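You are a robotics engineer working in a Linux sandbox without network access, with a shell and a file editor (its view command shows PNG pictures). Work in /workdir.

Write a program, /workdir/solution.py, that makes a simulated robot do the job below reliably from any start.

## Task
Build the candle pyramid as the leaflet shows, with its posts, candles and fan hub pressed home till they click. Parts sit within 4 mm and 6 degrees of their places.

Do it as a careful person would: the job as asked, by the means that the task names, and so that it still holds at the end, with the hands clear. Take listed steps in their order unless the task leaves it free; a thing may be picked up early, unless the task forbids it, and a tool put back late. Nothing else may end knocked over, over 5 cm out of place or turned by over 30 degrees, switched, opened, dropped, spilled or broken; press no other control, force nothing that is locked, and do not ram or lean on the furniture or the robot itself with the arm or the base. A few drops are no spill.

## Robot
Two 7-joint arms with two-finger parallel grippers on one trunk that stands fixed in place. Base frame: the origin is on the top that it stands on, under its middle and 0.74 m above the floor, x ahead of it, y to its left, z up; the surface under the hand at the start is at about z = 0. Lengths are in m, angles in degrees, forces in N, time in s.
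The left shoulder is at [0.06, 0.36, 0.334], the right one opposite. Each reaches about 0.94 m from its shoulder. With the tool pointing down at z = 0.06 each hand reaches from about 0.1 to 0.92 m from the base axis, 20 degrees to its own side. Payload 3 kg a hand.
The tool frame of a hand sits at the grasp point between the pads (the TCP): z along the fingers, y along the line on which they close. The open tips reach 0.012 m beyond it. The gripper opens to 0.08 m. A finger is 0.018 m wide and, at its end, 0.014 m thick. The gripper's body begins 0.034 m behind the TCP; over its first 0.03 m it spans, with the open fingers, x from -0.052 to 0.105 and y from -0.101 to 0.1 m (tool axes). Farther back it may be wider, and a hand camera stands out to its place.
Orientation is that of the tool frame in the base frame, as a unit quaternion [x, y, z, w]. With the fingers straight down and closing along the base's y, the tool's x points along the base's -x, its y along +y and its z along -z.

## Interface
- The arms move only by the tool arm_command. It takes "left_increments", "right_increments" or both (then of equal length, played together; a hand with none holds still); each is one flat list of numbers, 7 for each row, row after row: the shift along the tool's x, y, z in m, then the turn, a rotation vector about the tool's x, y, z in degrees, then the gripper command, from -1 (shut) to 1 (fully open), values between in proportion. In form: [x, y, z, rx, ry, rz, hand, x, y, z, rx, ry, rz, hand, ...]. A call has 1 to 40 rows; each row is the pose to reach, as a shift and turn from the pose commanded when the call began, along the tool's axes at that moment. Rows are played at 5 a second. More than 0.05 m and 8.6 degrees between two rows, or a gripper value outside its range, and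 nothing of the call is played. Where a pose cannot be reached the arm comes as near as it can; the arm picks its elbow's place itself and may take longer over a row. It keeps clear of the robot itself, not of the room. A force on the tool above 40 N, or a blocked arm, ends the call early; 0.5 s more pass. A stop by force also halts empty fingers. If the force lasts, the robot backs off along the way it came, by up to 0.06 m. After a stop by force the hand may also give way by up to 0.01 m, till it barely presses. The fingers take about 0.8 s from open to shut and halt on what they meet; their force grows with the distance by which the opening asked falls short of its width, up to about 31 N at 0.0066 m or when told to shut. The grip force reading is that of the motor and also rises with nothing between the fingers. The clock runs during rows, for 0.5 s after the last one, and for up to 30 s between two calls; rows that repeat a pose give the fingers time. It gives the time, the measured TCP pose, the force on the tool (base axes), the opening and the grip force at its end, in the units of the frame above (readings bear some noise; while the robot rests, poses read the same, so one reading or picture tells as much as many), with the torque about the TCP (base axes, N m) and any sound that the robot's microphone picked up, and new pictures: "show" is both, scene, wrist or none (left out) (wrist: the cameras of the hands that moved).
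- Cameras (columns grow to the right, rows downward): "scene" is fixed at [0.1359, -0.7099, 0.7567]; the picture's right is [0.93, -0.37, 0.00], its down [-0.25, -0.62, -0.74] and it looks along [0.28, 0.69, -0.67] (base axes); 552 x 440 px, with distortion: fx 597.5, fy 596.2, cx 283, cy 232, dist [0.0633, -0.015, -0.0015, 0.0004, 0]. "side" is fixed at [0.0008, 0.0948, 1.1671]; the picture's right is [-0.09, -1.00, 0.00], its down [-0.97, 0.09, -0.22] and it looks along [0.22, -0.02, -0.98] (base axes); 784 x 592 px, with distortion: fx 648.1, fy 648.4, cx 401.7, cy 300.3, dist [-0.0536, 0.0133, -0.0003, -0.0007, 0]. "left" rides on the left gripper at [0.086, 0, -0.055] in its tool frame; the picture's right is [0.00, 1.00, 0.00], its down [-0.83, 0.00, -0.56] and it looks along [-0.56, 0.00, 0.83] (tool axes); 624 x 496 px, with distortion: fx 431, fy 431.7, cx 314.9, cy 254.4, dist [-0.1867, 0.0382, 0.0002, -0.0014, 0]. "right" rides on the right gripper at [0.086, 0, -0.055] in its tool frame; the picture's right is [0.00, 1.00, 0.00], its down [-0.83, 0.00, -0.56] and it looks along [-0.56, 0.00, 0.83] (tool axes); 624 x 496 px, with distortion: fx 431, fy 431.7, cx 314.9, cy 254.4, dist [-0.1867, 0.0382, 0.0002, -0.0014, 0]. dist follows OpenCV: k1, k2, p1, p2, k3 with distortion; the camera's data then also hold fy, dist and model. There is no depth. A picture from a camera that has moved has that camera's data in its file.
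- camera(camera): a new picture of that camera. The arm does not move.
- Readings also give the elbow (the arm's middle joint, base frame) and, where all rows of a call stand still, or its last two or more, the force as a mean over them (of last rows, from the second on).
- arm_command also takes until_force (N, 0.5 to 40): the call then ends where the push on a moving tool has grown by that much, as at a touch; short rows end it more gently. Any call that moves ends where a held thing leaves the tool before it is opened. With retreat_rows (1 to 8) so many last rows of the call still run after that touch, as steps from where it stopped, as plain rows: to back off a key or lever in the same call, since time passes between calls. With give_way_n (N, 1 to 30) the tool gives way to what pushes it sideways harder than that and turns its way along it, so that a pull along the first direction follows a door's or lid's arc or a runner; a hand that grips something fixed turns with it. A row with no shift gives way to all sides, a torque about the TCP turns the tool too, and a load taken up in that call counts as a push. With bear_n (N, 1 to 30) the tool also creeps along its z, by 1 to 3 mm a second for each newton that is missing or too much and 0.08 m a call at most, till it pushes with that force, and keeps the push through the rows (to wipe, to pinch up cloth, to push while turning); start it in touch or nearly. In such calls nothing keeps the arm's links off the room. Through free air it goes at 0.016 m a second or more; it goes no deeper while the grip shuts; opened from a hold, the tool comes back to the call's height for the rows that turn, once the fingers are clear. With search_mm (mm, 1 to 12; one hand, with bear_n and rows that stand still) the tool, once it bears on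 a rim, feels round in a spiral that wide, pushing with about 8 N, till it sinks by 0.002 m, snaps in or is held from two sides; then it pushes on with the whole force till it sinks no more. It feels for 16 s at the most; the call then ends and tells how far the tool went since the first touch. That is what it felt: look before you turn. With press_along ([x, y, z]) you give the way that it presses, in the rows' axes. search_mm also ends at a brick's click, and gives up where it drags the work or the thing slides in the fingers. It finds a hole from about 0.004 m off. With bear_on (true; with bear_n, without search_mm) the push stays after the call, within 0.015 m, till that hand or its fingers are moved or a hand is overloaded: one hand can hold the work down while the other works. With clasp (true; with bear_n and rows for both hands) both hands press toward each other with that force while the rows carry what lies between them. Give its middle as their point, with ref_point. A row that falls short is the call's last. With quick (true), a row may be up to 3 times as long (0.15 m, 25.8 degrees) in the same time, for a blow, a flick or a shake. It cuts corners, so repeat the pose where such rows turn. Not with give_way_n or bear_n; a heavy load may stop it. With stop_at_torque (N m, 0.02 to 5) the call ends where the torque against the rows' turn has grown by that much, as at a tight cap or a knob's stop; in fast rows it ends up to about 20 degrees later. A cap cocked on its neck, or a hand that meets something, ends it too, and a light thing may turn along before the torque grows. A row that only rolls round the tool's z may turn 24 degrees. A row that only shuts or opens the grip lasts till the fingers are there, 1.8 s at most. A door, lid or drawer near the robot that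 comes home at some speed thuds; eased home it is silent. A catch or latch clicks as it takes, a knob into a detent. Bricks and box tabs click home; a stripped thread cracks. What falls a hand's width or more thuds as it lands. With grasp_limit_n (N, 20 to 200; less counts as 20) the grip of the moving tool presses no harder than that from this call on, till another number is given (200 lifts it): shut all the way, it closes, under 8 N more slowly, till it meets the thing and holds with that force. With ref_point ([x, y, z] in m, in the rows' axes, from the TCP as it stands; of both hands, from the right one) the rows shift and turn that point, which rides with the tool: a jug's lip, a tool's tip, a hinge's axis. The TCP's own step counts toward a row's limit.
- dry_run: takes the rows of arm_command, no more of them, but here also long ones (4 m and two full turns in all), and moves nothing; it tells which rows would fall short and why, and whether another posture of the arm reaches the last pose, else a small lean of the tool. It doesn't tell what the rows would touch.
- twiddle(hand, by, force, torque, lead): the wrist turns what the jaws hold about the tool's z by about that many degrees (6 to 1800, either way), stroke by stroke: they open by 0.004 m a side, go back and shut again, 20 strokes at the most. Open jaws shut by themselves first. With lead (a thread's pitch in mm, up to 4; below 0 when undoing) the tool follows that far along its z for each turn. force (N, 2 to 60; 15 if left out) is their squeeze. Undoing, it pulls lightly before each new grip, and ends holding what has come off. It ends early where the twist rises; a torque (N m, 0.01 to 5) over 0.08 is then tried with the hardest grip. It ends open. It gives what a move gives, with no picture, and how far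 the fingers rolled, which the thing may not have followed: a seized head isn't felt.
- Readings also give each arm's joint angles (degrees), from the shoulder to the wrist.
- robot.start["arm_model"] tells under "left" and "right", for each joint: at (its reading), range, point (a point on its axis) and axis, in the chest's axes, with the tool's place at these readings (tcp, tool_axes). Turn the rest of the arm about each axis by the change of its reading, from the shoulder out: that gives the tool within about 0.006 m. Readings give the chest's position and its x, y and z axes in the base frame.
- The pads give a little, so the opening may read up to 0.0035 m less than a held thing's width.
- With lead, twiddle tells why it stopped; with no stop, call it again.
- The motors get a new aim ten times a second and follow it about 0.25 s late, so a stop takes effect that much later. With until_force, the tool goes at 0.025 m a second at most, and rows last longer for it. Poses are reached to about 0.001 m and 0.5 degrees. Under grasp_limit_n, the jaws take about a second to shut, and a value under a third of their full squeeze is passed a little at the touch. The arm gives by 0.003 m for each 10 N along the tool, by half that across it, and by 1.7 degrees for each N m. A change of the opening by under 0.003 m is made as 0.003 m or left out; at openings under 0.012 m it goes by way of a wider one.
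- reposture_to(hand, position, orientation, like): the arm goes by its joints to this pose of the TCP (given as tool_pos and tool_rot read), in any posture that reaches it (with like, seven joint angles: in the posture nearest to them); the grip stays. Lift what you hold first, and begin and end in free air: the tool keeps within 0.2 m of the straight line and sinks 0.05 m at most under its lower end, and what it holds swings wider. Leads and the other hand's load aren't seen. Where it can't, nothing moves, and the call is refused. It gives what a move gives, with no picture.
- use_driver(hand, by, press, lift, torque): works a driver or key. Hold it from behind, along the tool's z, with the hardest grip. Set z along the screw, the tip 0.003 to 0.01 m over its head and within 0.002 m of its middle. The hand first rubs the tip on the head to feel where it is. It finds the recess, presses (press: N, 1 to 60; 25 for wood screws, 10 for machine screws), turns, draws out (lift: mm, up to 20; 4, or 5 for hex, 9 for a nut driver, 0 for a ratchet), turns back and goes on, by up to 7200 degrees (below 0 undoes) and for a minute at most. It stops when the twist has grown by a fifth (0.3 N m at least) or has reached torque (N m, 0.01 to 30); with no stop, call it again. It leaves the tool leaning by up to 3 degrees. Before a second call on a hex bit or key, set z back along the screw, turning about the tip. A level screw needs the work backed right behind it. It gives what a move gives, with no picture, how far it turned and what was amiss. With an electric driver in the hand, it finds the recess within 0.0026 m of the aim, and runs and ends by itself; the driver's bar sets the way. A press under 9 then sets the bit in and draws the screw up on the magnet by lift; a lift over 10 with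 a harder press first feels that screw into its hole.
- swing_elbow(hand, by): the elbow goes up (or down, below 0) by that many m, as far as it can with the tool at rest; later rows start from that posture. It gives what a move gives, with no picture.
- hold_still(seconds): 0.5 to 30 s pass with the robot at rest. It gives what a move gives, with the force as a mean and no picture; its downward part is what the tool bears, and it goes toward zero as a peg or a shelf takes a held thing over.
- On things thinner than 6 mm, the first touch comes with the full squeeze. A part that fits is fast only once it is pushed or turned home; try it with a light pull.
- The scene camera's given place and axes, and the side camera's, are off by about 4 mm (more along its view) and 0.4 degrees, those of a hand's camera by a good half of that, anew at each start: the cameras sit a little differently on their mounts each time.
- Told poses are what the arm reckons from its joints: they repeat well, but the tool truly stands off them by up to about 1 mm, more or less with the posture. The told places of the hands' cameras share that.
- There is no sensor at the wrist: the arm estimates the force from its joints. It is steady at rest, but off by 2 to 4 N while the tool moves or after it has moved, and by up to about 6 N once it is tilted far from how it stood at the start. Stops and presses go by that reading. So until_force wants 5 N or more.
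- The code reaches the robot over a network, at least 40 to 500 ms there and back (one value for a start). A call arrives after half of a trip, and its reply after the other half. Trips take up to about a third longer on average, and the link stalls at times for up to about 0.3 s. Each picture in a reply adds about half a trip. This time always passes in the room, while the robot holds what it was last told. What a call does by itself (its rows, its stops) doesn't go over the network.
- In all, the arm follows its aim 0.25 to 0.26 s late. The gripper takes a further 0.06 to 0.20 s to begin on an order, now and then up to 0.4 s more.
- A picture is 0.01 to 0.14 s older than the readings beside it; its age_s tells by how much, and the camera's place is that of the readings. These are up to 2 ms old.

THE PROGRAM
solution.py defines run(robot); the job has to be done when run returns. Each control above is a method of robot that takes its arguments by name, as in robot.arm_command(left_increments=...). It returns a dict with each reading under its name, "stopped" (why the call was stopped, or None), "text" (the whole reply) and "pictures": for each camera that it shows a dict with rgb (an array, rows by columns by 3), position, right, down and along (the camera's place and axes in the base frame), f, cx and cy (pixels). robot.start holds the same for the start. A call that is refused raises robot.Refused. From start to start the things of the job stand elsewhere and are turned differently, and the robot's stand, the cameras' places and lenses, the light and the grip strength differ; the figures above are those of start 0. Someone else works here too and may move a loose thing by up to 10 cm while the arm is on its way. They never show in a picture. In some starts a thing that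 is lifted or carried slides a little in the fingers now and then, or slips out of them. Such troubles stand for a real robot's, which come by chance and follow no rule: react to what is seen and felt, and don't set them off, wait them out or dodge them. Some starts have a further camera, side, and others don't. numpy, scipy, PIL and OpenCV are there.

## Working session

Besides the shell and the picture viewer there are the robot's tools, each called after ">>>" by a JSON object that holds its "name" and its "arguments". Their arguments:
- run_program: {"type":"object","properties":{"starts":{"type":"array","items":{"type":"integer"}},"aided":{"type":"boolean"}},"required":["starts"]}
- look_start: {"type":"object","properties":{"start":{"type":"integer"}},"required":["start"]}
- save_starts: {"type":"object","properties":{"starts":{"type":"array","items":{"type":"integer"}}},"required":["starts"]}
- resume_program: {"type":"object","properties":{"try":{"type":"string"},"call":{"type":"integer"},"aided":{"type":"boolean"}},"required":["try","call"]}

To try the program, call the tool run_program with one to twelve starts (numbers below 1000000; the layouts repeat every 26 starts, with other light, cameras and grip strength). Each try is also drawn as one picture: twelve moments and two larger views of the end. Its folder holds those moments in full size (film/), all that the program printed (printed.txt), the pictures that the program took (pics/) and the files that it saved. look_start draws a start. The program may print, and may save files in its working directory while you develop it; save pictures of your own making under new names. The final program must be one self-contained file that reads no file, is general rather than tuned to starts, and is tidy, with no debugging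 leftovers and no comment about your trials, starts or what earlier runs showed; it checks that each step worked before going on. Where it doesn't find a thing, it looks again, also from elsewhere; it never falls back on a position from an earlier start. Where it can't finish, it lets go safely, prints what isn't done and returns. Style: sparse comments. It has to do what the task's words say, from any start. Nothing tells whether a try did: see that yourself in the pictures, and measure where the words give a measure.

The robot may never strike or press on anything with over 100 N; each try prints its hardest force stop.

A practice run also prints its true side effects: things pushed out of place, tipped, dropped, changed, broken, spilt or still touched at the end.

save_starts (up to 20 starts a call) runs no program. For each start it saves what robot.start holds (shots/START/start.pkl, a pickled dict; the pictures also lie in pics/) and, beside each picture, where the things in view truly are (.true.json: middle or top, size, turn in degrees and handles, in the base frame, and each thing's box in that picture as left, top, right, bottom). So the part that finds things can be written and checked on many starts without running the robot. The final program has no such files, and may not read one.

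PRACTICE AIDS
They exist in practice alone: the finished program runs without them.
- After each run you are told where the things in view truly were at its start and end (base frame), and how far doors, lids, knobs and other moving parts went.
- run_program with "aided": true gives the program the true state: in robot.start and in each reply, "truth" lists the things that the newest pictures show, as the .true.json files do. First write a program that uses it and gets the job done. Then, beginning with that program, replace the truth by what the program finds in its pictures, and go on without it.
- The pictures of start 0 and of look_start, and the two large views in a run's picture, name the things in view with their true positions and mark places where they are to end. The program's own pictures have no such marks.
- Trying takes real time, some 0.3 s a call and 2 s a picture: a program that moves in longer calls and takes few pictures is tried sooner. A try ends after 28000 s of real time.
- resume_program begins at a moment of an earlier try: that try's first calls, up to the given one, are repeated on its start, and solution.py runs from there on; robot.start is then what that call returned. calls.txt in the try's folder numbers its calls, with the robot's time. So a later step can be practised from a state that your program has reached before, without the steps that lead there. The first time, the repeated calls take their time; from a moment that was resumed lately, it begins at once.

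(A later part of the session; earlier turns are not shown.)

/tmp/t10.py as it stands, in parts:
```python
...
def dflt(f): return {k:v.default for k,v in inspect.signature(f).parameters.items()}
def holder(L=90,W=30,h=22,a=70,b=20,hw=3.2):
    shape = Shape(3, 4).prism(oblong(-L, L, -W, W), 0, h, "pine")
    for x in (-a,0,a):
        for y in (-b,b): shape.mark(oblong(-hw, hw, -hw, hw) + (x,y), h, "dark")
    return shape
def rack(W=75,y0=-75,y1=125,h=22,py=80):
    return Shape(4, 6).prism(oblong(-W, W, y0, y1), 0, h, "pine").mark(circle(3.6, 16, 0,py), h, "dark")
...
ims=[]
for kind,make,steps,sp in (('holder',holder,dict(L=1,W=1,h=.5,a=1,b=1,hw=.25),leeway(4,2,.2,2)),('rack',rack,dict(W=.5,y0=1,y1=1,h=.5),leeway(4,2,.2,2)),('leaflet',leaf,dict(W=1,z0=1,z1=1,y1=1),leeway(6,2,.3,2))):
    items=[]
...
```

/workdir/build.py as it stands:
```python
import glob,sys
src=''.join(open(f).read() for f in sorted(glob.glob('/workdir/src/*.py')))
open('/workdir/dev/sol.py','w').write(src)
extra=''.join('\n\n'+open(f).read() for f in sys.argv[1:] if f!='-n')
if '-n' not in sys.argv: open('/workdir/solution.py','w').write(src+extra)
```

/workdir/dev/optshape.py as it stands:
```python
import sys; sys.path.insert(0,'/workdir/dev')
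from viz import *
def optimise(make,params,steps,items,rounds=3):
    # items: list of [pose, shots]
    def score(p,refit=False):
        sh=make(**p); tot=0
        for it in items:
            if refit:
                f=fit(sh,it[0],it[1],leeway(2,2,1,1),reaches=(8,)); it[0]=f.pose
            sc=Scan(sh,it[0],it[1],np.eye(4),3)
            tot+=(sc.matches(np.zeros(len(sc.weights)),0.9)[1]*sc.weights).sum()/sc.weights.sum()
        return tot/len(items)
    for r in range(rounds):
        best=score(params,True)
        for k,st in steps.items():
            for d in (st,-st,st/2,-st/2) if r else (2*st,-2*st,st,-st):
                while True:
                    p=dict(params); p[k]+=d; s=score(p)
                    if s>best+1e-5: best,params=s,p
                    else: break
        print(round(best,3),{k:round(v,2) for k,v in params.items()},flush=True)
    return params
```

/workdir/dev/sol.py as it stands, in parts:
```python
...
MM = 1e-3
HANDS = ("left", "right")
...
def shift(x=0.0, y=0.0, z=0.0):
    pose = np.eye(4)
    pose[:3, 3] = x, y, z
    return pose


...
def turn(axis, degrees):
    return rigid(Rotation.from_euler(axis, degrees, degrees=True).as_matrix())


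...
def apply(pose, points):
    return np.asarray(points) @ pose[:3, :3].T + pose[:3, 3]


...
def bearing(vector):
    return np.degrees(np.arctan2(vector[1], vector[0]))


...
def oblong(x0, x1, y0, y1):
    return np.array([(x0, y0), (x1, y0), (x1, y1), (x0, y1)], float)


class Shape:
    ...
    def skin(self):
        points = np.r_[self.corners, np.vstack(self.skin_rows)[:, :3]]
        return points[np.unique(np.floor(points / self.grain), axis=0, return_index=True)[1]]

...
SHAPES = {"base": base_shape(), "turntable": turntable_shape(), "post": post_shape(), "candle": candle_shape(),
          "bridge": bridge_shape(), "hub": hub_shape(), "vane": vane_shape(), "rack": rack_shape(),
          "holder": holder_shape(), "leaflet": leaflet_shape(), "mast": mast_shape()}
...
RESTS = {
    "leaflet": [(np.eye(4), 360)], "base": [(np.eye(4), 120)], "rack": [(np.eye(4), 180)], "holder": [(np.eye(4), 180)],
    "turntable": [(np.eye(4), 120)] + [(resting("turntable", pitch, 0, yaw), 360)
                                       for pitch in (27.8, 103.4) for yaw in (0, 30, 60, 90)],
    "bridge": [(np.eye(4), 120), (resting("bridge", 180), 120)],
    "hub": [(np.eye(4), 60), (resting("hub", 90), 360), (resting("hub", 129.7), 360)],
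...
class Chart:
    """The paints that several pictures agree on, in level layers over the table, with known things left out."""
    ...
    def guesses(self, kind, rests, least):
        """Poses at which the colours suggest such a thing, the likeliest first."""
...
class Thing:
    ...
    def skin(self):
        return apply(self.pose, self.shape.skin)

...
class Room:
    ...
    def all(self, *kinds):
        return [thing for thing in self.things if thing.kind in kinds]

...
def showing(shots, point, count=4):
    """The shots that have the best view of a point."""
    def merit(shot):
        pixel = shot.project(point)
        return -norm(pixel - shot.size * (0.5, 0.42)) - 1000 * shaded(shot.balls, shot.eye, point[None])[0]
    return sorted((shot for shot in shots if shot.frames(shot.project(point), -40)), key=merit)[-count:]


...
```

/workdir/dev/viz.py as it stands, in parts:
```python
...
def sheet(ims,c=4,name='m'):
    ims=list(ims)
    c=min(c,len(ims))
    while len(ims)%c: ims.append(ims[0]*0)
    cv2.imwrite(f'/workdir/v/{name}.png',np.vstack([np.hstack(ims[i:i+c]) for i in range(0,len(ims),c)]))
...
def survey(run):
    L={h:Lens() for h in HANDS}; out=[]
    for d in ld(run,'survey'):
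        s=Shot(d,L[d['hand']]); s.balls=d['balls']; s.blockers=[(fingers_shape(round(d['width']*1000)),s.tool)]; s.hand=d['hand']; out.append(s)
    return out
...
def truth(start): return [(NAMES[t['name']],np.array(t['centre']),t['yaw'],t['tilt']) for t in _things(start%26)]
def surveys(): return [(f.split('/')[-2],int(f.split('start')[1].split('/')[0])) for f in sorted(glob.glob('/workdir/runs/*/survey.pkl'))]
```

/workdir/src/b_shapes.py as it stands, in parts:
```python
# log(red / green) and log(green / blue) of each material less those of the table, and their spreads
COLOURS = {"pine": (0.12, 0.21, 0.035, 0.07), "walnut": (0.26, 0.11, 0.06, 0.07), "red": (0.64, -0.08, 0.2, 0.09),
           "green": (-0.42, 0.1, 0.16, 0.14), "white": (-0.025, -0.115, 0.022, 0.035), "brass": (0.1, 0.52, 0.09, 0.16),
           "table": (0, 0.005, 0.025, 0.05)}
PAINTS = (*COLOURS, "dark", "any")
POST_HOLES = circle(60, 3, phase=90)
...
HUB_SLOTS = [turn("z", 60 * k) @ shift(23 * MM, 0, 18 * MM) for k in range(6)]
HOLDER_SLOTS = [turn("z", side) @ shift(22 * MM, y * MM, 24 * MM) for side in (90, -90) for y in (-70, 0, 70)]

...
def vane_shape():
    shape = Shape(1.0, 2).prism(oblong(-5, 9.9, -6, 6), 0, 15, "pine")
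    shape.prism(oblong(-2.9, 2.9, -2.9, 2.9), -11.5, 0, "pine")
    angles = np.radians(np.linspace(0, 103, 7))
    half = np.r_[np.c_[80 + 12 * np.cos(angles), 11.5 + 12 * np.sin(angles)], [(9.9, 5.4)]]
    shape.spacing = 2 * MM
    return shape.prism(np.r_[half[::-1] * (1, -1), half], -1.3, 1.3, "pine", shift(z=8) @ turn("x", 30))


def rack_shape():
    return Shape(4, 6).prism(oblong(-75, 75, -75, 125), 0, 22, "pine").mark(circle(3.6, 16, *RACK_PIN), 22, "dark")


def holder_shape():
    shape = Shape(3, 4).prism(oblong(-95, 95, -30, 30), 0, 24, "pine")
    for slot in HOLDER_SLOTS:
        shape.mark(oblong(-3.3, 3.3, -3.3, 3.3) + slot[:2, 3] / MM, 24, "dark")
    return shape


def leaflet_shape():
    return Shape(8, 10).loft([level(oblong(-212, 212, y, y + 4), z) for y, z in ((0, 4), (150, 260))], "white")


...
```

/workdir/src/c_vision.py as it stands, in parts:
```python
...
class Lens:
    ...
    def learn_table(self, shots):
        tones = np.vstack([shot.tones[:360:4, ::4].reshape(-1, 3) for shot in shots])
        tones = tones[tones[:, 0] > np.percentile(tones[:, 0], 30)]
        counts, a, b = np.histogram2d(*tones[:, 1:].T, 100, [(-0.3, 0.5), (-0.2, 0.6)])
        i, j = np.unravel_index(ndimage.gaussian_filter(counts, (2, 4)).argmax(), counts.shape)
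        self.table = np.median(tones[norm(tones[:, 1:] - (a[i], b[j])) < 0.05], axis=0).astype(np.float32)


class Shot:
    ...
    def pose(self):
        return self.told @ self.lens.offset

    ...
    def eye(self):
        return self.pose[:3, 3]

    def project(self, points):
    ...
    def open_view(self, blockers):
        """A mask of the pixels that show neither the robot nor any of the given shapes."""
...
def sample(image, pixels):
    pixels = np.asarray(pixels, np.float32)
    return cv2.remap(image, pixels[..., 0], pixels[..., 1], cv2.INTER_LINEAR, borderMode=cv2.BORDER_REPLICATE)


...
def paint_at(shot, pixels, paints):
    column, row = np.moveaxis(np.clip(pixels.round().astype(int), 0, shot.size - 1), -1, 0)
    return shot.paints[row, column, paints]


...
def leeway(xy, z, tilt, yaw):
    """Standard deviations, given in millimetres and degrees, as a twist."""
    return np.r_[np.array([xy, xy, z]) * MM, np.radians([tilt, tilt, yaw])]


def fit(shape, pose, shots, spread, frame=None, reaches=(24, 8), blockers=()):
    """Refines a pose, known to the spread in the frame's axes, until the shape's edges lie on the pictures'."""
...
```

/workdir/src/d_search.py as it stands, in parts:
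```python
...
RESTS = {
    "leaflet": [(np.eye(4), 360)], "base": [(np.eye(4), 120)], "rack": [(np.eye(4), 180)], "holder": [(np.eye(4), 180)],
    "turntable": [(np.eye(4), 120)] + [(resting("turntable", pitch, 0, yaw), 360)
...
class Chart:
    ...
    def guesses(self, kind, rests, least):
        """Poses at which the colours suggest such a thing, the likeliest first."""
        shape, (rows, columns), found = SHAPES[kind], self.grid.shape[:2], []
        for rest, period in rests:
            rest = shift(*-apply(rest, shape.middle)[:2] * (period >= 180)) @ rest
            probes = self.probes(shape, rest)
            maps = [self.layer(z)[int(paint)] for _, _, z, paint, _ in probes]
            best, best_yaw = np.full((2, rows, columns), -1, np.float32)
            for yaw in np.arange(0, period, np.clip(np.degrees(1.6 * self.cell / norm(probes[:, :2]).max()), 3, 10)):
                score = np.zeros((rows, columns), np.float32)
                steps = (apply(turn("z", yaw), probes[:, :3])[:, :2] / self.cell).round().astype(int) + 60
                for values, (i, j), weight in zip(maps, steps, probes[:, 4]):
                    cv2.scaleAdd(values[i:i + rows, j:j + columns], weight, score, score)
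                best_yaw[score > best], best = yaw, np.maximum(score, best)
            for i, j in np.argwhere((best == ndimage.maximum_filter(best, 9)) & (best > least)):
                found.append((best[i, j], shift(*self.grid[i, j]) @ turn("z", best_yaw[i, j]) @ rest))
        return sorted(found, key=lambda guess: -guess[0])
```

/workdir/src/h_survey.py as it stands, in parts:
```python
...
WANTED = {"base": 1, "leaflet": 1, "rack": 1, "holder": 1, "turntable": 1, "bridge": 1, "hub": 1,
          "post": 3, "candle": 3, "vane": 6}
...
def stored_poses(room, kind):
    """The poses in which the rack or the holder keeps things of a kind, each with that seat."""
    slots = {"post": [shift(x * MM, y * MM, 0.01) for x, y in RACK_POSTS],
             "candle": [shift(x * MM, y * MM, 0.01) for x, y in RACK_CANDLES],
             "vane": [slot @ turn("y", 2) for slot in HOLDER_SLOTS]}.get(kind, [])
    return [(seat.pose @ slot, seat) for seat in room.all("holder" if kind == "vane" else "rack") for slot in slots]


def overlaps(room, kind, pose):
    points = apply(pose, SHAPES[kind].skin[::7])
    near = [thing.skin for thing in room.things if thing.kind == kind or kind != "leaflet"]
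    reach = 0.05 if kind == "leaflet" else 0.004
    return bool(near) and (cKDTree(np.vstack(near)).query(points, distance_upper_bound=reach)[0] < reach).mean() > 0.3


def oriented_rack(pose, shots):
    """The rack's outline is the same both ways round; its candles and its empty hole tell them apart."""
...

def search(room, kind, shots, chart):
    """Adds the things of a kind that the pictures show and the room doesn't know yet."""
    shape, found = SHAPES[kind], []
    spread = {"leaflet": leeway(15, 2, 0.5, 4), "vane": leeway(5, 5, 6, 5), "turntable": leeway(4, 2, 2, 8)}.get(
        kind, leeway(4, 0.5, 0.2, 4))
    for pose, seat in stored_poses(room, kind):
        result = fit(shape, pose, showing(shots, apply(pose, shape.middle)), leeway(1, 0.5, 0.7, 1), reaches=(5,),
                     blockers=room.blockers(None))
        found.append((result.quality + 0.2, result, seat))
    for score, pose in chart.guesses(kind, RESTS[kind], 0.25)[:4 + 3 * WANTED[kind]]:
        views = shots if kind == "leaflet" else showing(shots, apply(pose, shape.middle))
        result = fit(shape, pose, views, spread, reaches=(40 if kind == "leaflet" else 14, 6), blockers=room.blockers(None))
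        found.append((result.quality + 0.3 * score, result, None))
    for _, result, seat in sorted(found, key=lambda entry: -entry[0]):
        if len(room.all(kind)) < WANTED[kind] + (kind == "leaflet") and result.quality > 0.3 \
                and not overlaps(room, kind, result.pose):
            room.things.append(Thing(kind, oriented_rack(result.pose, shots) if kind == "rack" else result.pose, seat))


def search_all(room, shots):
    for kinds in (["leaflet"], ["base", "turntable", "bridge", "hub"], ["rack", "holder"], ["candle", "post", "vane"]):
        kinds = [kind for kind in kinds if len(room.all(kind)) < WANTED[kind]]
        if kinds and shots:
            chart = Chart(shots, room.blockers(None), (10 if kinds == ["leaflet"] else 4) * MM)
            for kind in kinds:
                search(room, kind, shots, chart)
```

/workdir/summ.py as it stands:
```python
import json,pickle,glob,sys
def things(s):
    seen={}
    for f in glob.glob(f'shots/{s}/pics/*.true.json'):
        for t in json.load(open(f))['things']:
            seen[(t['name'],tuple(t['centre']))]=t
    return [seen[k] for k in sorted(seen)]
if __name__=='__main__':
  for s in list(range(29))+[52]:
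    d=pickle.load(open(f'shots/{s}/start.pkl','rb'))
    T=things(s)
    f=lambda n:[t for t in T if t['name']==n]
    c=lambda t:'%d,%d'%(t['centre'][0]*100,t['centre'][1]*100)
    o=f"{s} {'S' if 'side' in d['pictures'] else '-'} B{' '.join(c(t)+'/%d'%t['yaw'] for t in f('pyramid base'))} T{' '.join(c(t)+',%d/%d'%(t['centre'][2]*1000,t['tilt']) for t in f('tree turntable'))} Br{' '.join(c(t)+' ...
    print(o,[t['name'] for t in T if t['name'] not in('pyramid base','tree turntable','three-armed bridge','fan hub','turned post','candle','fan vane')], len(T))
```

View /workdir/v/m.png

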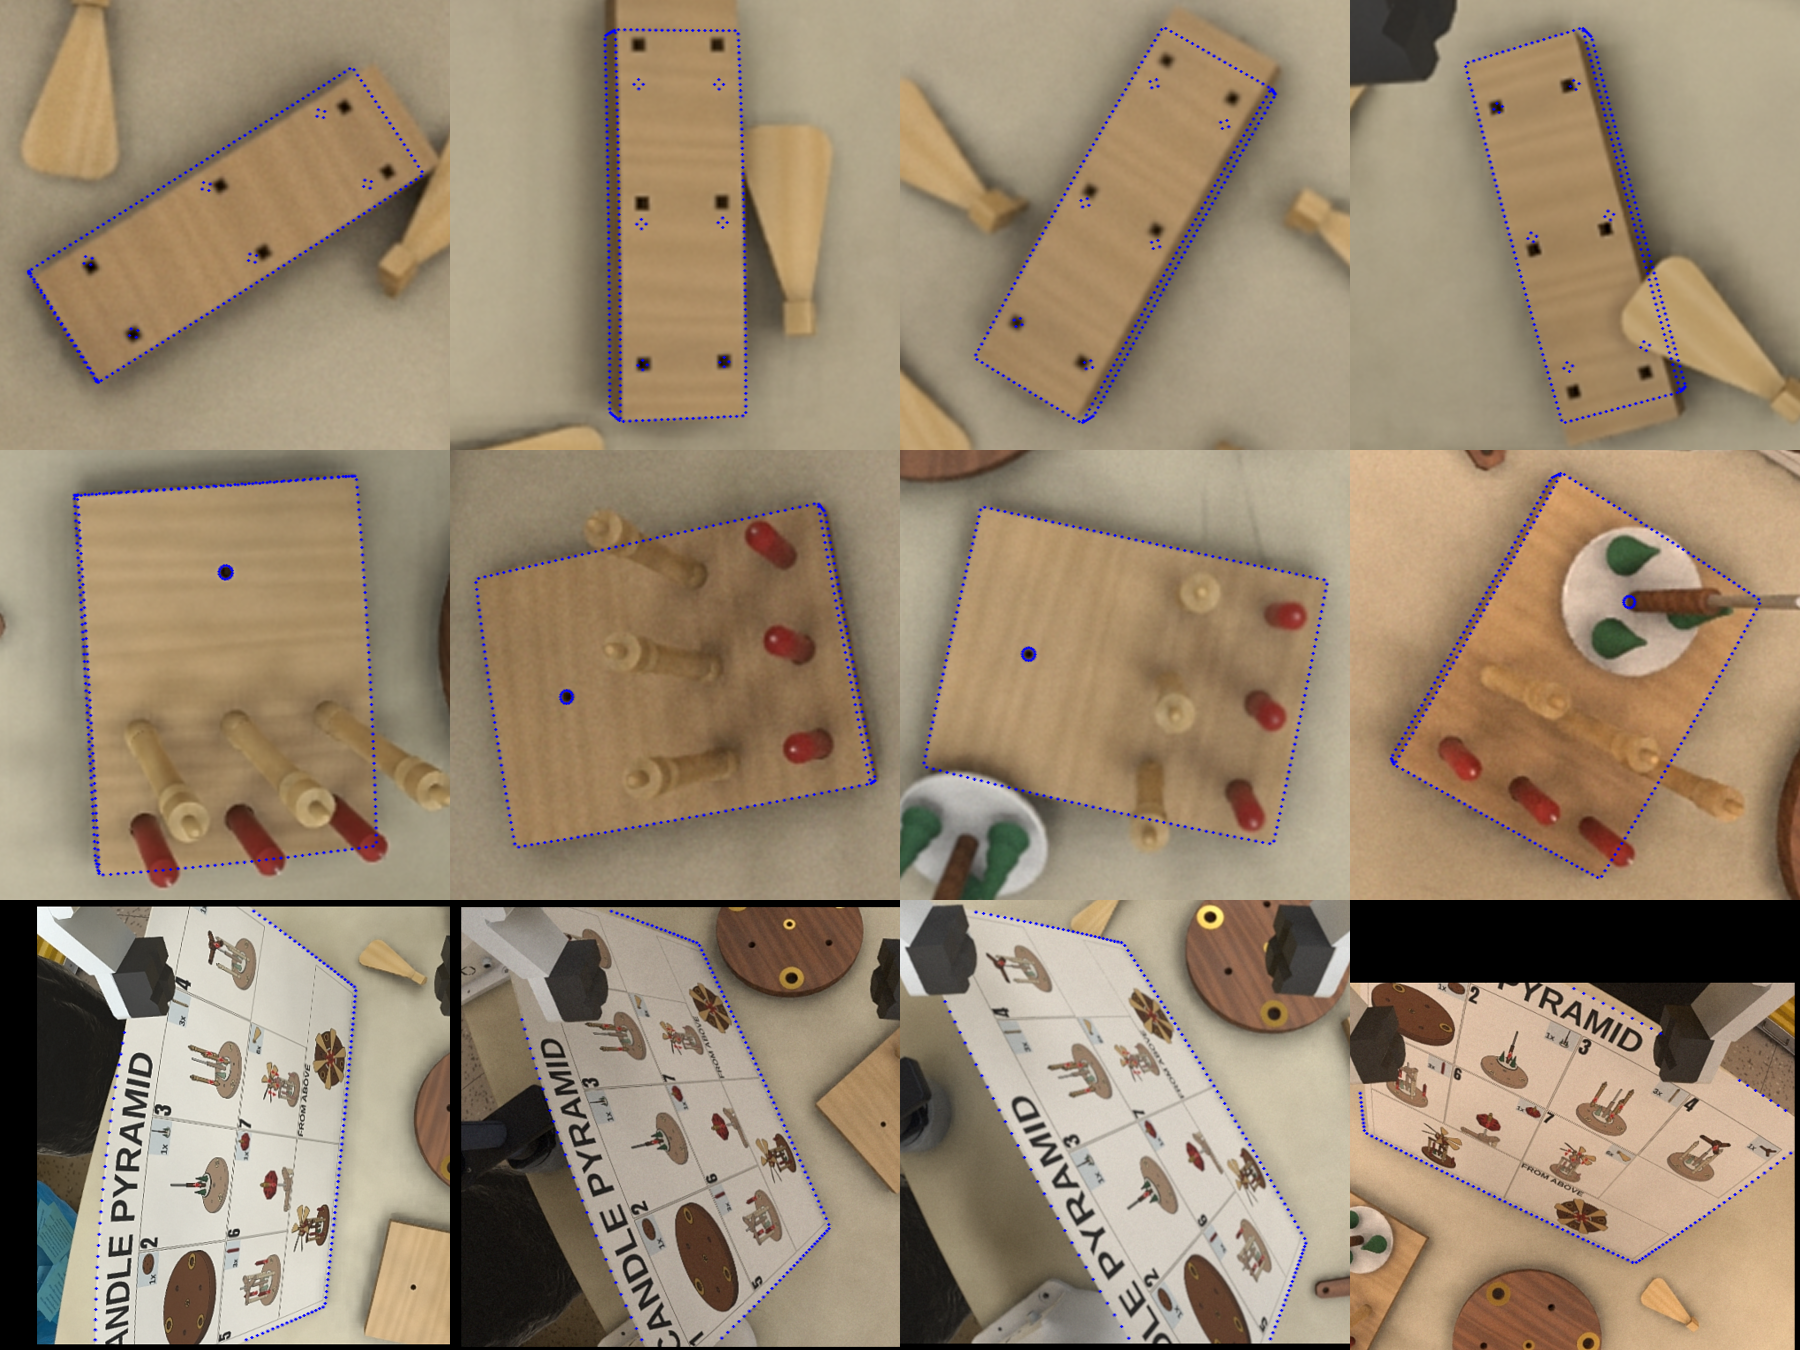

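```bash
cd /workdir && sed -i 's/def holder(L=90,W=30,h=22,a=70,b=20,hw=3.2)/def holder(L=94,W=28,h=24,a=70,b=18,hw=3.2)/; s/def rack(W=75,y0=-75,y1=125/def rack(W=74,y0=-74,y1=124/; s/dict(L=1,W=1,h=.5,a=1,b=1,hw=.25),leeway(4,2,.2,2)/dict(L=.5,W=.5,h=.5,b=.5,hw=.25),leeway(5,2,.2,2)/; s/,(.leaflet.,leaf.*:$/):/' /tmp/t10.py && python /tmp/t10.py | sed 's/np.float64//g'; cat > /tmp/t11.py <<'E'
import sys; sys.path.insert(0,'/workdir/dev')
from viz import *
for run,st in surveys():
    S=survey(run)
    for h in HANDS:
        ss=[s for s in S if s.hand==h]; ss[0].lens.learn_table(ss)
    g=Chart(S,[(SHAPES['mast'],np.eye(4))],10*MM).guesses('leaflet',RESTS['leaflet'],.2)
    o=str(st)
    for a,p in g[:4]:
        f=fit(SHAPES['leaflet'],p,S,leeway(25,2,.3,7),reaches=(70,25,8))
        o+=' | %.2f %d,%d/%d -> %.2f %d,%d/%d'%(a,*p[:2,3]*1000,bearing(p[:,0]),f.quality,*f.pose[:2,3]*1000,bearing(f.pose[:,0]))
    print(o)
E
python /tmp/t11.py
```

```text
0.662 {'L': 94.5, 'W': 28, 'h': 23.5, 'a': 70, 'b': 18, 'hw': 2.2}
0.672 {'L': 94.5, 'W': 27.75, 'h': 23.75, 'a': 70, 'b': 18, 'hw': 2.2}
0.674 {'L': 94.5, 'W': 27.75, 'h': 23.75, 'a': 70, 'b': 18, 'hw': 2.2}
[(0.8), (0.1), (6.5), (7.8), (3.3), (2.2), (5.2), (5.1)]
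0.554 {'W': 74, 'y0': -74, 'y1': 124, 'h': 22, 'py': 80}
0.555 {'W': 74, 'y0': -74, 'y1': 124, 'h': 22, 'py': 80}
0.556 {'W': 74, 'y0': -74, 'y1': 124, 'h': 22, 'py': 80}
[(-3.0), (-4.6), (-2.0), (-1.4), (-1.2), (-0.9), (-1.5), (-0.5)]
0 | 0.35 696,228/97 -> 0.12 702,218/99 | 0.31 503,-673/-46 -> 0.08 519,-676/-37 | 0.29 806,258/97 -> 0.30 814,265/99 | 0.28 816,208/97 -> 0.21 830,219/99
28 | 0.35 696,159/89 -> 0.16 682,166/98 | 0.32 714,48/104 -> 0.11 703,32/99 | 0.29 796,128/97 -> 0.19 832,119/97 | 0.23 509,222/0 -> 0.04 506,262/-2
30 | 0.47 306,-85/86 -> 0.36 307,-92/84 | 0.22 320,-4/-172 -> 0.06 326,-3/-173
35 | 0.43 356,-165/93 -> 0.31 361,-156/91 | 0.39 153,-199/-82 -> 0.16 176,-180/-88 | 0.39 153,-75/-93 -> 0.09 173,-78/-88 | 0.33 163,-269/-82 -> 0.17 177,-261/-88
36 | 0.39 686,159/89 -> 0.13 687,165/95 | 0.32 705,54/100 -> 0.12 700,51/96 | 0.28 738,281/158 -> 0.14 722,245/161 | 0.23 737,49/-154 -> 0.07 742,22/-147
38 | 0.40 631,-514/32 -> 0.05 634,-509/35 | 0.36 423,-369/-90 -> 0.29 424,-402/-89 | 0.35 463,-318/-82 -> 0.39 424,-307/-89 | 0.35 683,524/107 -> 0.18 661,521/102
42 | 0.39 676,204/93 -> 0.20 674,204/97 | 0.38 676,259/97 -> 0.20 669,239/97 | 0.31 694,148/104 -> 0.17 681,154/97 | 0.29 776,209/97 -> 0.18 813,217/97
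44 | 0.41 346,-155/93 -> 0.28 345,-163/90 | 0.24 233,730/-90 -> 0.07 247,740/-94 | 0.22 344,-273/176 -> 0.04 347,-295/173 | 0.20 355,636/-176 -> 0.03 354,640/-170
46 | 0.44 765,-103/79 -> 0.19 754,-102/74 | 0.37 729,-221/64 -> 0.10 732,-223/63 | 0.25 518,-214/-32 -> 0.05 518,-242/-22
49 | 0.34 676,215/93 -> 0.13 671,223/93 | 0.33 695,84/100 -> 0.11 681,74/93 | 0.28 786,150/97 -> 0.21 809,153/93 | 0.28 732,290/154 -> 0.13 725,274/163
```

```bash
cd /workdir && python - <<'E'
p='src/b_shapes.py'; s=open(p).read()
s=s.replace("shift(22 * MM, y * MM, 24 * MM)","shift(18 * MM, y * MM, 24 * MM)")
s=s.replace("oblong(-75, 75, -75, 125)","oblong(-74, 74, -74, 124)").replace("oblong(-95, 95, -30, 30)","oblong(-95, 95, -28, 28)").replace("oblong(-3.3, 3.3, -3.3, 3.3)","oblong(-2.9, 2.9, -2.9, 2.9)")
s=s.replace("oblong(-212, 212, y, y + 4), z) for y, z in ((0, 4), (150, 260))","oblong(-212, 212, y, y + 2), z) for y, z in ((0, 3), (150, 260))")
open(p,'w').write(s)
p='src/d_search.py'; s=open(p).read()
s=s.replace('''"leaflet": [(np.eye(4), 360)], "base"''','''"leaflet": [(turn("z", yaw), 90) for yaw in (45, 135, 225, 315)],
    "base"''')
s=s.replace("* (period >= 180))","* (kind != \"bridge\"))")
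open(p,'w').write(s)
E
python build.py -n; cat > /tmp/t11.py <<'E'
import sys; sys.path.insert(0,'/workdir/dev')
from viz import *
ims=[]
for run,st in surveys():
    S=survey(run); T=truth(st)
    B=[shift(*c[:2])@turn('z',y) for n,c,y,_ in T if n=='base'][0]
    for h in HANDS:
        ss=[s for s in S if s.hand==h]; ss[0].lens.learn_table(ss)
        fs=[(fit(SHAPES['base'],B,[s],leeway(5,4,.1,1)),s) for s in showing(ss,B[:3,3],2)]
        d=[(B[:3,3]-f.pose[:3,3])@s.pose[:3,:3] for f,s in fs if f.quality>.4]
        if d: ss[0].lens.offset=shift(*np.mean(d,0))
    C=Chart(S,[(SHAPES['mast'],np.eye(4))],10*MM); g=C.guesses('leaflet',RESTS['leaflet'],.2)
    o=str(st); R=[]
    for i,(a,p) in enumerate(g[:10]):
        f=fit(SHAPES['leaflet'],p,S,leeway(20,2,.3,5),reaches=(60,20,8)); pts=apply(f.pose,SHAPES['leaflet'].skin)
        v=np.vstack([sample(s.paints,s.project(pts)[None])[0][sample(m,s.project(pts)[None])[0]>.5] for s,m in zip(S,C.masks)])
        R.append((f.quality,' | #%d %.2f -> %.2f %d,%d/%d w%.2f t%.2f'%(i,a,f.quality,*f.pose[:2,3]*1000,bearing(f.pose[:,0]),v[:,4].mean(),v[:,6].mean())))
    print(o,*[r[1] for r in sorted(R)[::-1][:3]])
E
python /tmp/t11.py
```

```text
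0  | #0 0.35 -> 0.44 557,180/-80 w0.47 t0.29  | #7 0.26 -> 0.30 821,216/99 w0.62 t0.26  | #4 0.28 -> 0.27 807,300/99 w0.57 t0.32
28  | #4 0.29 -> 0.32 543,93/-81 w0.48 t0.29  | #1 0.31 -> 0.25 545,87/-81 w0.48 t0.29  | #7 0.25 -> 0.22 733,267/-176 w0.57 t0.22
30  | #0 0.46 -> 0.47 308,-90/84 w0.58 t0.21  | #2 0.37 -> 0.34 309,-74/84 w0.57 t0.22  | #4 0.31 -> 0.16 129,45/-95 w0.42 t0.36
35  | #0 0.42 -> 0.40 364,-166/91 w0.52 t0.26  | #4 0.34 -> 0.31 366,-274/91 w0.42 t0.38  | #6 0.26 -> 0.20 235,733/-90 w0.56 t0.20
36  | #1 0.34 -> 0.36 547,106/-83 w0.52 t0.25  | #2 0.32 -> 0.21 559,-7/-83 w0.37 t0.45  | #6 0.27 -> 0.20 831,120/95 w0.55 t0.34
38  | #6 0.32 -> 0.54 582,507/-78 w0.56 t0.22  | #3 0.32 -> 0.34 424,-421/-90 w0.48 t0.20  | #0 0.39 -> 0.30 424,-345/-89 w0.48 t0.18
42  | #2 0.32 -> 0.38 533,176/-82 w0.51 t0.28  | #8 0.25 -> 0.27 518,290/-82 w0.40 t0.41  | #6 0.25 -> 0.23 728,368/175 w0.65 t0.17
44  | #0 0.43 -> 0.35 348,-154/91 w0.48 t0.31  | #1 0.33 -> 0.20 156,-163/-89 w0.47 t0.30  | #2 0.32 -> 0.19 345,-54/91 w0.36 t0.42
46  | #0 0.44 -> 0.56 583,-40/-105 w0.63 t0.16  | #7 0.26 -> 0.27 618,64/-107 w0.53 t0.26  | #1 0.43 -> 0.23 759,-81/74 w0.66 t0.18
49  | #5 0.27 -> 0.24 815,63/93 w0.49 t0.41  | #0 0.31 -> 0.23 537,129/-84 w0.49 t0.27  | #2 0.28 -> 0.19 542,10/-86 w0.34 t0.46
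```

```bash
cd /workdir && cat > /tmp/t12.py <<'E'
import sys; sys.path.insert(0,'/workdir/dev')
from viz import *
LP={0:(557,180,-80),28:(543,93,-81),30:(308,-90,84),35:(364,-166,91),36:(547,106,-83),38:(582,507,-78),42:(533,176,-82),44:(348,-154,91),46:(583,-40,-105),49:(537,129,-84)}
H=np.zeros((300,400,3))
for run,st in surveys():
    S=survey(run); x,y,a=LP[st]; P=shift(x*MM,y*MM)@turn('z',a); pts=apply(P,SHAPES['leaflet'].skin); o=str(st)
    for h in HANDS:
        ss=[s for s in S if s.hand==h]; ss[0].lens.learn_table(ss)
        v=np.vstack([sample(s.tones,s.project(pts)[None])[0][sample(s.open_view([]),s.project(pts)[None])[0]>.5]-s.lens.table for s in ss])
        v=v[v[:,0]>-.3]
        if len(v)>50: o+=f' {h[0]} {np.percentile(v[:,0],50):.2f} a{np.percentile(v[:,1],[10,50,80])*100} b{np.percentile(v[:,2],[10,50,80])*100}'
        for s in ss:
            t=(s.tones-s.lens.table)[s.open_view([(SHAPES['leaflet'],P)])>0]; H[...,1]+=np.histogram2d(t[:,1],t[:,2],(300,400),[(-.2,.4),(-.3,.5)])[0]
        H[...,2]+=np.histogram2d(v[:,1],v[:,2],(300,400),[(-.2,.4),(-.3,.5)])[0]*50
    print(o)
im=cv2.resize((np.log1p(H)/np.log1p(H).max()*255).astype(np.uint8),None,fx=2,fy=2); im[::100]=(255,0,0); im[:,::100]=(255,0,0); sheet([im])
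E
python /tmp/t12.py
```

```text
0 l 0.11 a[-2.52 -1.78 -1.19] b[-8.79 -7.6  -6.47] r -0.03 a[-1.75 -1.24 -0.83] b[-7.53 -6.7  -6.23]
28 l 0.02 a[-2.5  -1.65 -0.92] b[-9.06 -7.8  -6.64] r 0.05 a[-2.3  -1.6  -1.13] b[-8.75 -7.59 -6.81]
30 l 0.16 a[-2.61 -2.17 -1.76] b[-9.53 -9.03 -8.44] r 0.05 a[-2.92 -2.07 -1.4 ] b[-9.18 -8.19 -7.26]
35 l 0.07 a[-2.06 -1.69 -1.33] b[-8.53 -7.85 -7.3 ] r 0.07 a[-2.69 -2.05 -1.48] b[-8.78 -7.75 -6.76]
36 l 0.06 a[-2.49 -1.87 -1.4 ] b[-9.16 -8.1  -7.23] r 0.11 a[-2.28 -1.64 -1.2 ] b[-8.73 -7.73 -6.84]
38 l 0.08 a[-2.45 -1.96 -1.5 ] b[-9.15 -8.4  -7.51]
42 l 0.11 a[-2.59 -1.8  -1.26] b[-9.13 -7.83 -6.82] r -0.01 a[-2.05 -1.45 -1.12] b[-8.02 -7.24 -6.71]
44 l 0.09 a[-2.18 -1.62 -1.23] b[-8.52 -7.77 -7.23] r 0.07 a[-2.29 -1.55 -0.91] b[-8.38 -7.41 -6.54]
46 l 0.03 a[-2.77 -2.1  -1.51] b[-9.92 -9.1  -8.24] r 0.09 a[-2.89 -2.35 -1.98] b[-9.9  -9.25 -8.66]
49 l 0.06 a[-2.63 -1.73 -0.98] b[-9.   -7.77 -6.75] r 0.03 a[-2.18 -1.49 -1.13] b[-8.36 -7.41 -6.93]
```

View /workdir/v/m.png

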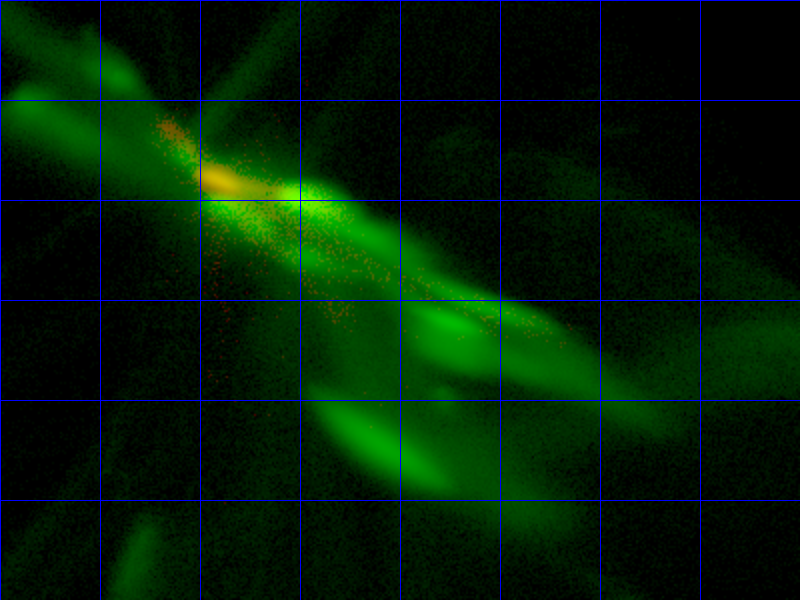

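```bash
cd /workdir && python - <<'E'
import re
p='src/b_shapes.py'; s=open(p).read()
a=s.index('COLOURS = {'); b=s.index('PAINTS = (')
s=s[:a]+'''COLOURS = {"pine": (0.135, 0.21, 0.04, 0.07), "walnut": (0.265, 0.1, 0.055, 0.065), "red": (0.64, -0.08, 0.2, 0.09),
           "green": (-0.42, 0.1, 0.16, 0.14), "white": (-0.025, -0.1, 0.018, 0.035), "brass": (0.1, 0.56, 0.08, 0.13),
           "table": (0, 0, 0.015, 0.022), "shade": (0.04, 0.075, 0.018, 0.03), "floor": (0.025, -0.055, 0.013, 0.025)}
'''+s[b:]
open(p,'w').write(s)
p='src/h_survey.py'; s=open(p).read()
a=s.index('def search(room'); b=s.index('def search_all')
s=s[:a]+'''def filled(shape, pose, shots):
    """The share of a one-coloured shape that shows its paint in the worst of the shots."""
    points = apply(pose, 0.8 * shape.skin + 0.2 * shape.skin.mean(0))
    shares = [1.0]
    for shot in shots:
        pixels = shot.project(points)
        pixels = pixels[sample(shot.open_view([]), pixels[None])[0] > 0.5]
        if len(pixels) > len(points) / 2:
            shares.append(1 - paint_at(shot, pixels, PAINTS.index("table")).mean())
    return min(shares)


def search(room, kind, shots, chart):
    """Adds the things of a kind that the pictures show and the room doesn't know yet."""
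    shape, blockers, found = SHAPES[kind], room.blockers(None), []
    spread = {"leaflet": leeway(20, 2, 0.3, 5), "vane": leeway(5, 5, 6, 5), "turntable": leeway(4, 2, 2, 8)}.get(
        kind, leeway(4, 0.5, 0.2, 4))
    for pose, seat in stored_poses(room, kind):
        views = showing(shots, apply(pose, shape.middle))
        result = fit(shape, pose, views, leeway(0.7, 0.4, 0.5, 0.7), reaches=(), blockers=blockers)
        if result.quality > (0.12 if kind == "post" else 0.36):
            found.append((result.quality + 0.25, pose, seat))
    guesses = chart.guesses(kind, RESTS[kind], 0.25) if len(found) < WANTED[kind] else []
    for score, pose in guesses[:(9 if kind == "leaflet" else 2) + 2 * WANTED[kind]]:
        views = shots if kind == "leaflet" else showing(shots, apply(pose, shape.middle))
        result = fit(shape, pose, views, spread, reaches=(60, 20, 8) if kind == "leaflet" else (14, 6), blockers=blockers)
        if result.quality > (0.28 if kind == "leaflet" else 0.36):
            found.append((result.quality + 0.3 * score, result.pose, None))
    for _, pose, seat in sorted(found, key=lambda entry: -entry[0]):
        if len(room.all(kind)) < WANTED[kind] + (kind == "leaflet") and not overlaps(room, kind, pose):
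            room.things.append(Thing(kind, oriented_rack(pose, shots) if kind == "rack" else pose, seat))


'''+s[b:]
a=s.index('def filled('); b=s.index('def search(room')
s=s[:a]+s[b:]
s=s.replace('reach = 0.05 if kind == "leaflet" else 0.004','reach = 0.2 if kind == "leaflet" else 0.004')
open(p,'w').write(s)
E
export OMP_NUM_THREADS=1 OPENBLAS_NUM_THREADS=1; python build.py -n; (python dev/t_survey.py 0 30 42 44 46 > /tmp/o1 &  python dev/t_survey.py 28 35 36 38 49; wait; cat /tmp/o1)
```

```text
28 16s |ba 57 /0 |le /27 MISSING |ra 43 /27 |ho 46 /27 |tu 54(3) /18 |br 55 /29 |hu 58 /6 |po 35 34 26 /0 |ca 68 63 63 /0 |va 52(4) 56(7) 56(3) 51(4) 47(3) 48(8) /27
35 17s |ba 67 /0 |le 49 /35 |ra 51 /36 |ho 50 /30 |tu 61(5) /24 |br 64 /4 |hu 59 /36 |po 31 27 25 /0 |ca 50(2) 44(2) 40(2) /0 |va 65(4) 62(4) 64(5) 57(6) 55(6) 51(4) /33
36 17s |ba 55 /0 |le 45 /26 |ra 48 /31 |ho 39 /26 |tu 58(4) /10 |br 57 /7 |hu 41 /13 |po 32 31 30 /0 |ca 61 58 53 /0 |va 58(3) 58(3) 55(8) 55(4) 53(4) 50(3) /47
38 17s |ba 57(3) /0 |le 64 /20 |ra 45 /28 |ho 59 /35 |tu 65(5) /25 |br 67 /7 |hu 53(2) /10 |po 34 33 31 /0 |ca 62 52 45 /0 |va 66(5) 67(5) 64 61(3) 57(5) 57(11) /20
49 13s |ba 60 /0 |le 45 /25 |ra 46 /28 |ho 57 /19 |tu 64(3) /23 |br 60 /8 |hu 54 /8 |po 29(2) 26(2) 22 /0 |ca 56 56 54 /0 |va 64(7) 61(4) 58(5) 55 55(2) 59(5) /34
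0 15s |ba 66 /0 |le 55 /20 |ra 50 /48 |ho 60 /17 |tu 65 /30 |br 56 /7 |hu 60 /9 |po 34 31 29 /0 |ca 69 67 65 /0 |va 66 63 61 60 59 56 /15
30 16s |ba 61 /0 |le 55 /16 |ra 46 /43 |ho 64 /20 |tu 60(3) /28 |br 43 /4 |hu 62 /11 |po 35 26(2) 22 /0 |ca 63 58 51 /0 |va 64(6) 65(5) 65(5) 63(4) 61(6) 59(6) /32
42 16s |ba 62 /0 |le 49 /34 |ra 53 /5 |ho 53 /30 |tu 66(4) /25 |br 59 /26 |hu 55 /10 |po 32 30 28 /0 |ca 62 60 54 /0 |va 59(5) 58(4) 55(4) 54 52(2) 47 /42
44 16s |ba 60 /0 |le 44 /24 |ra 45 /39 |ho 58 /23 |tu 41(3) /26 |br 43 /5 |hu 51 /32 |po 32(3) 25(3) 18(2) /0 |ca 59 37 36 /0 |va 67(3) 64(3) 62 61(4) 60(3) 56(2) /31
46 15s |ba 60 /0 |le 63 /30 |ra 58 /29 |ho 57 /34 |tu 66(3) /25 |br 62 /7 |hu 60(3) /24 |po 33 29 25 /0 |ca 72 63 63 /0 |va 73(6) 69(6) 68(6) 68(6) 63(6) 56(3) /37
```

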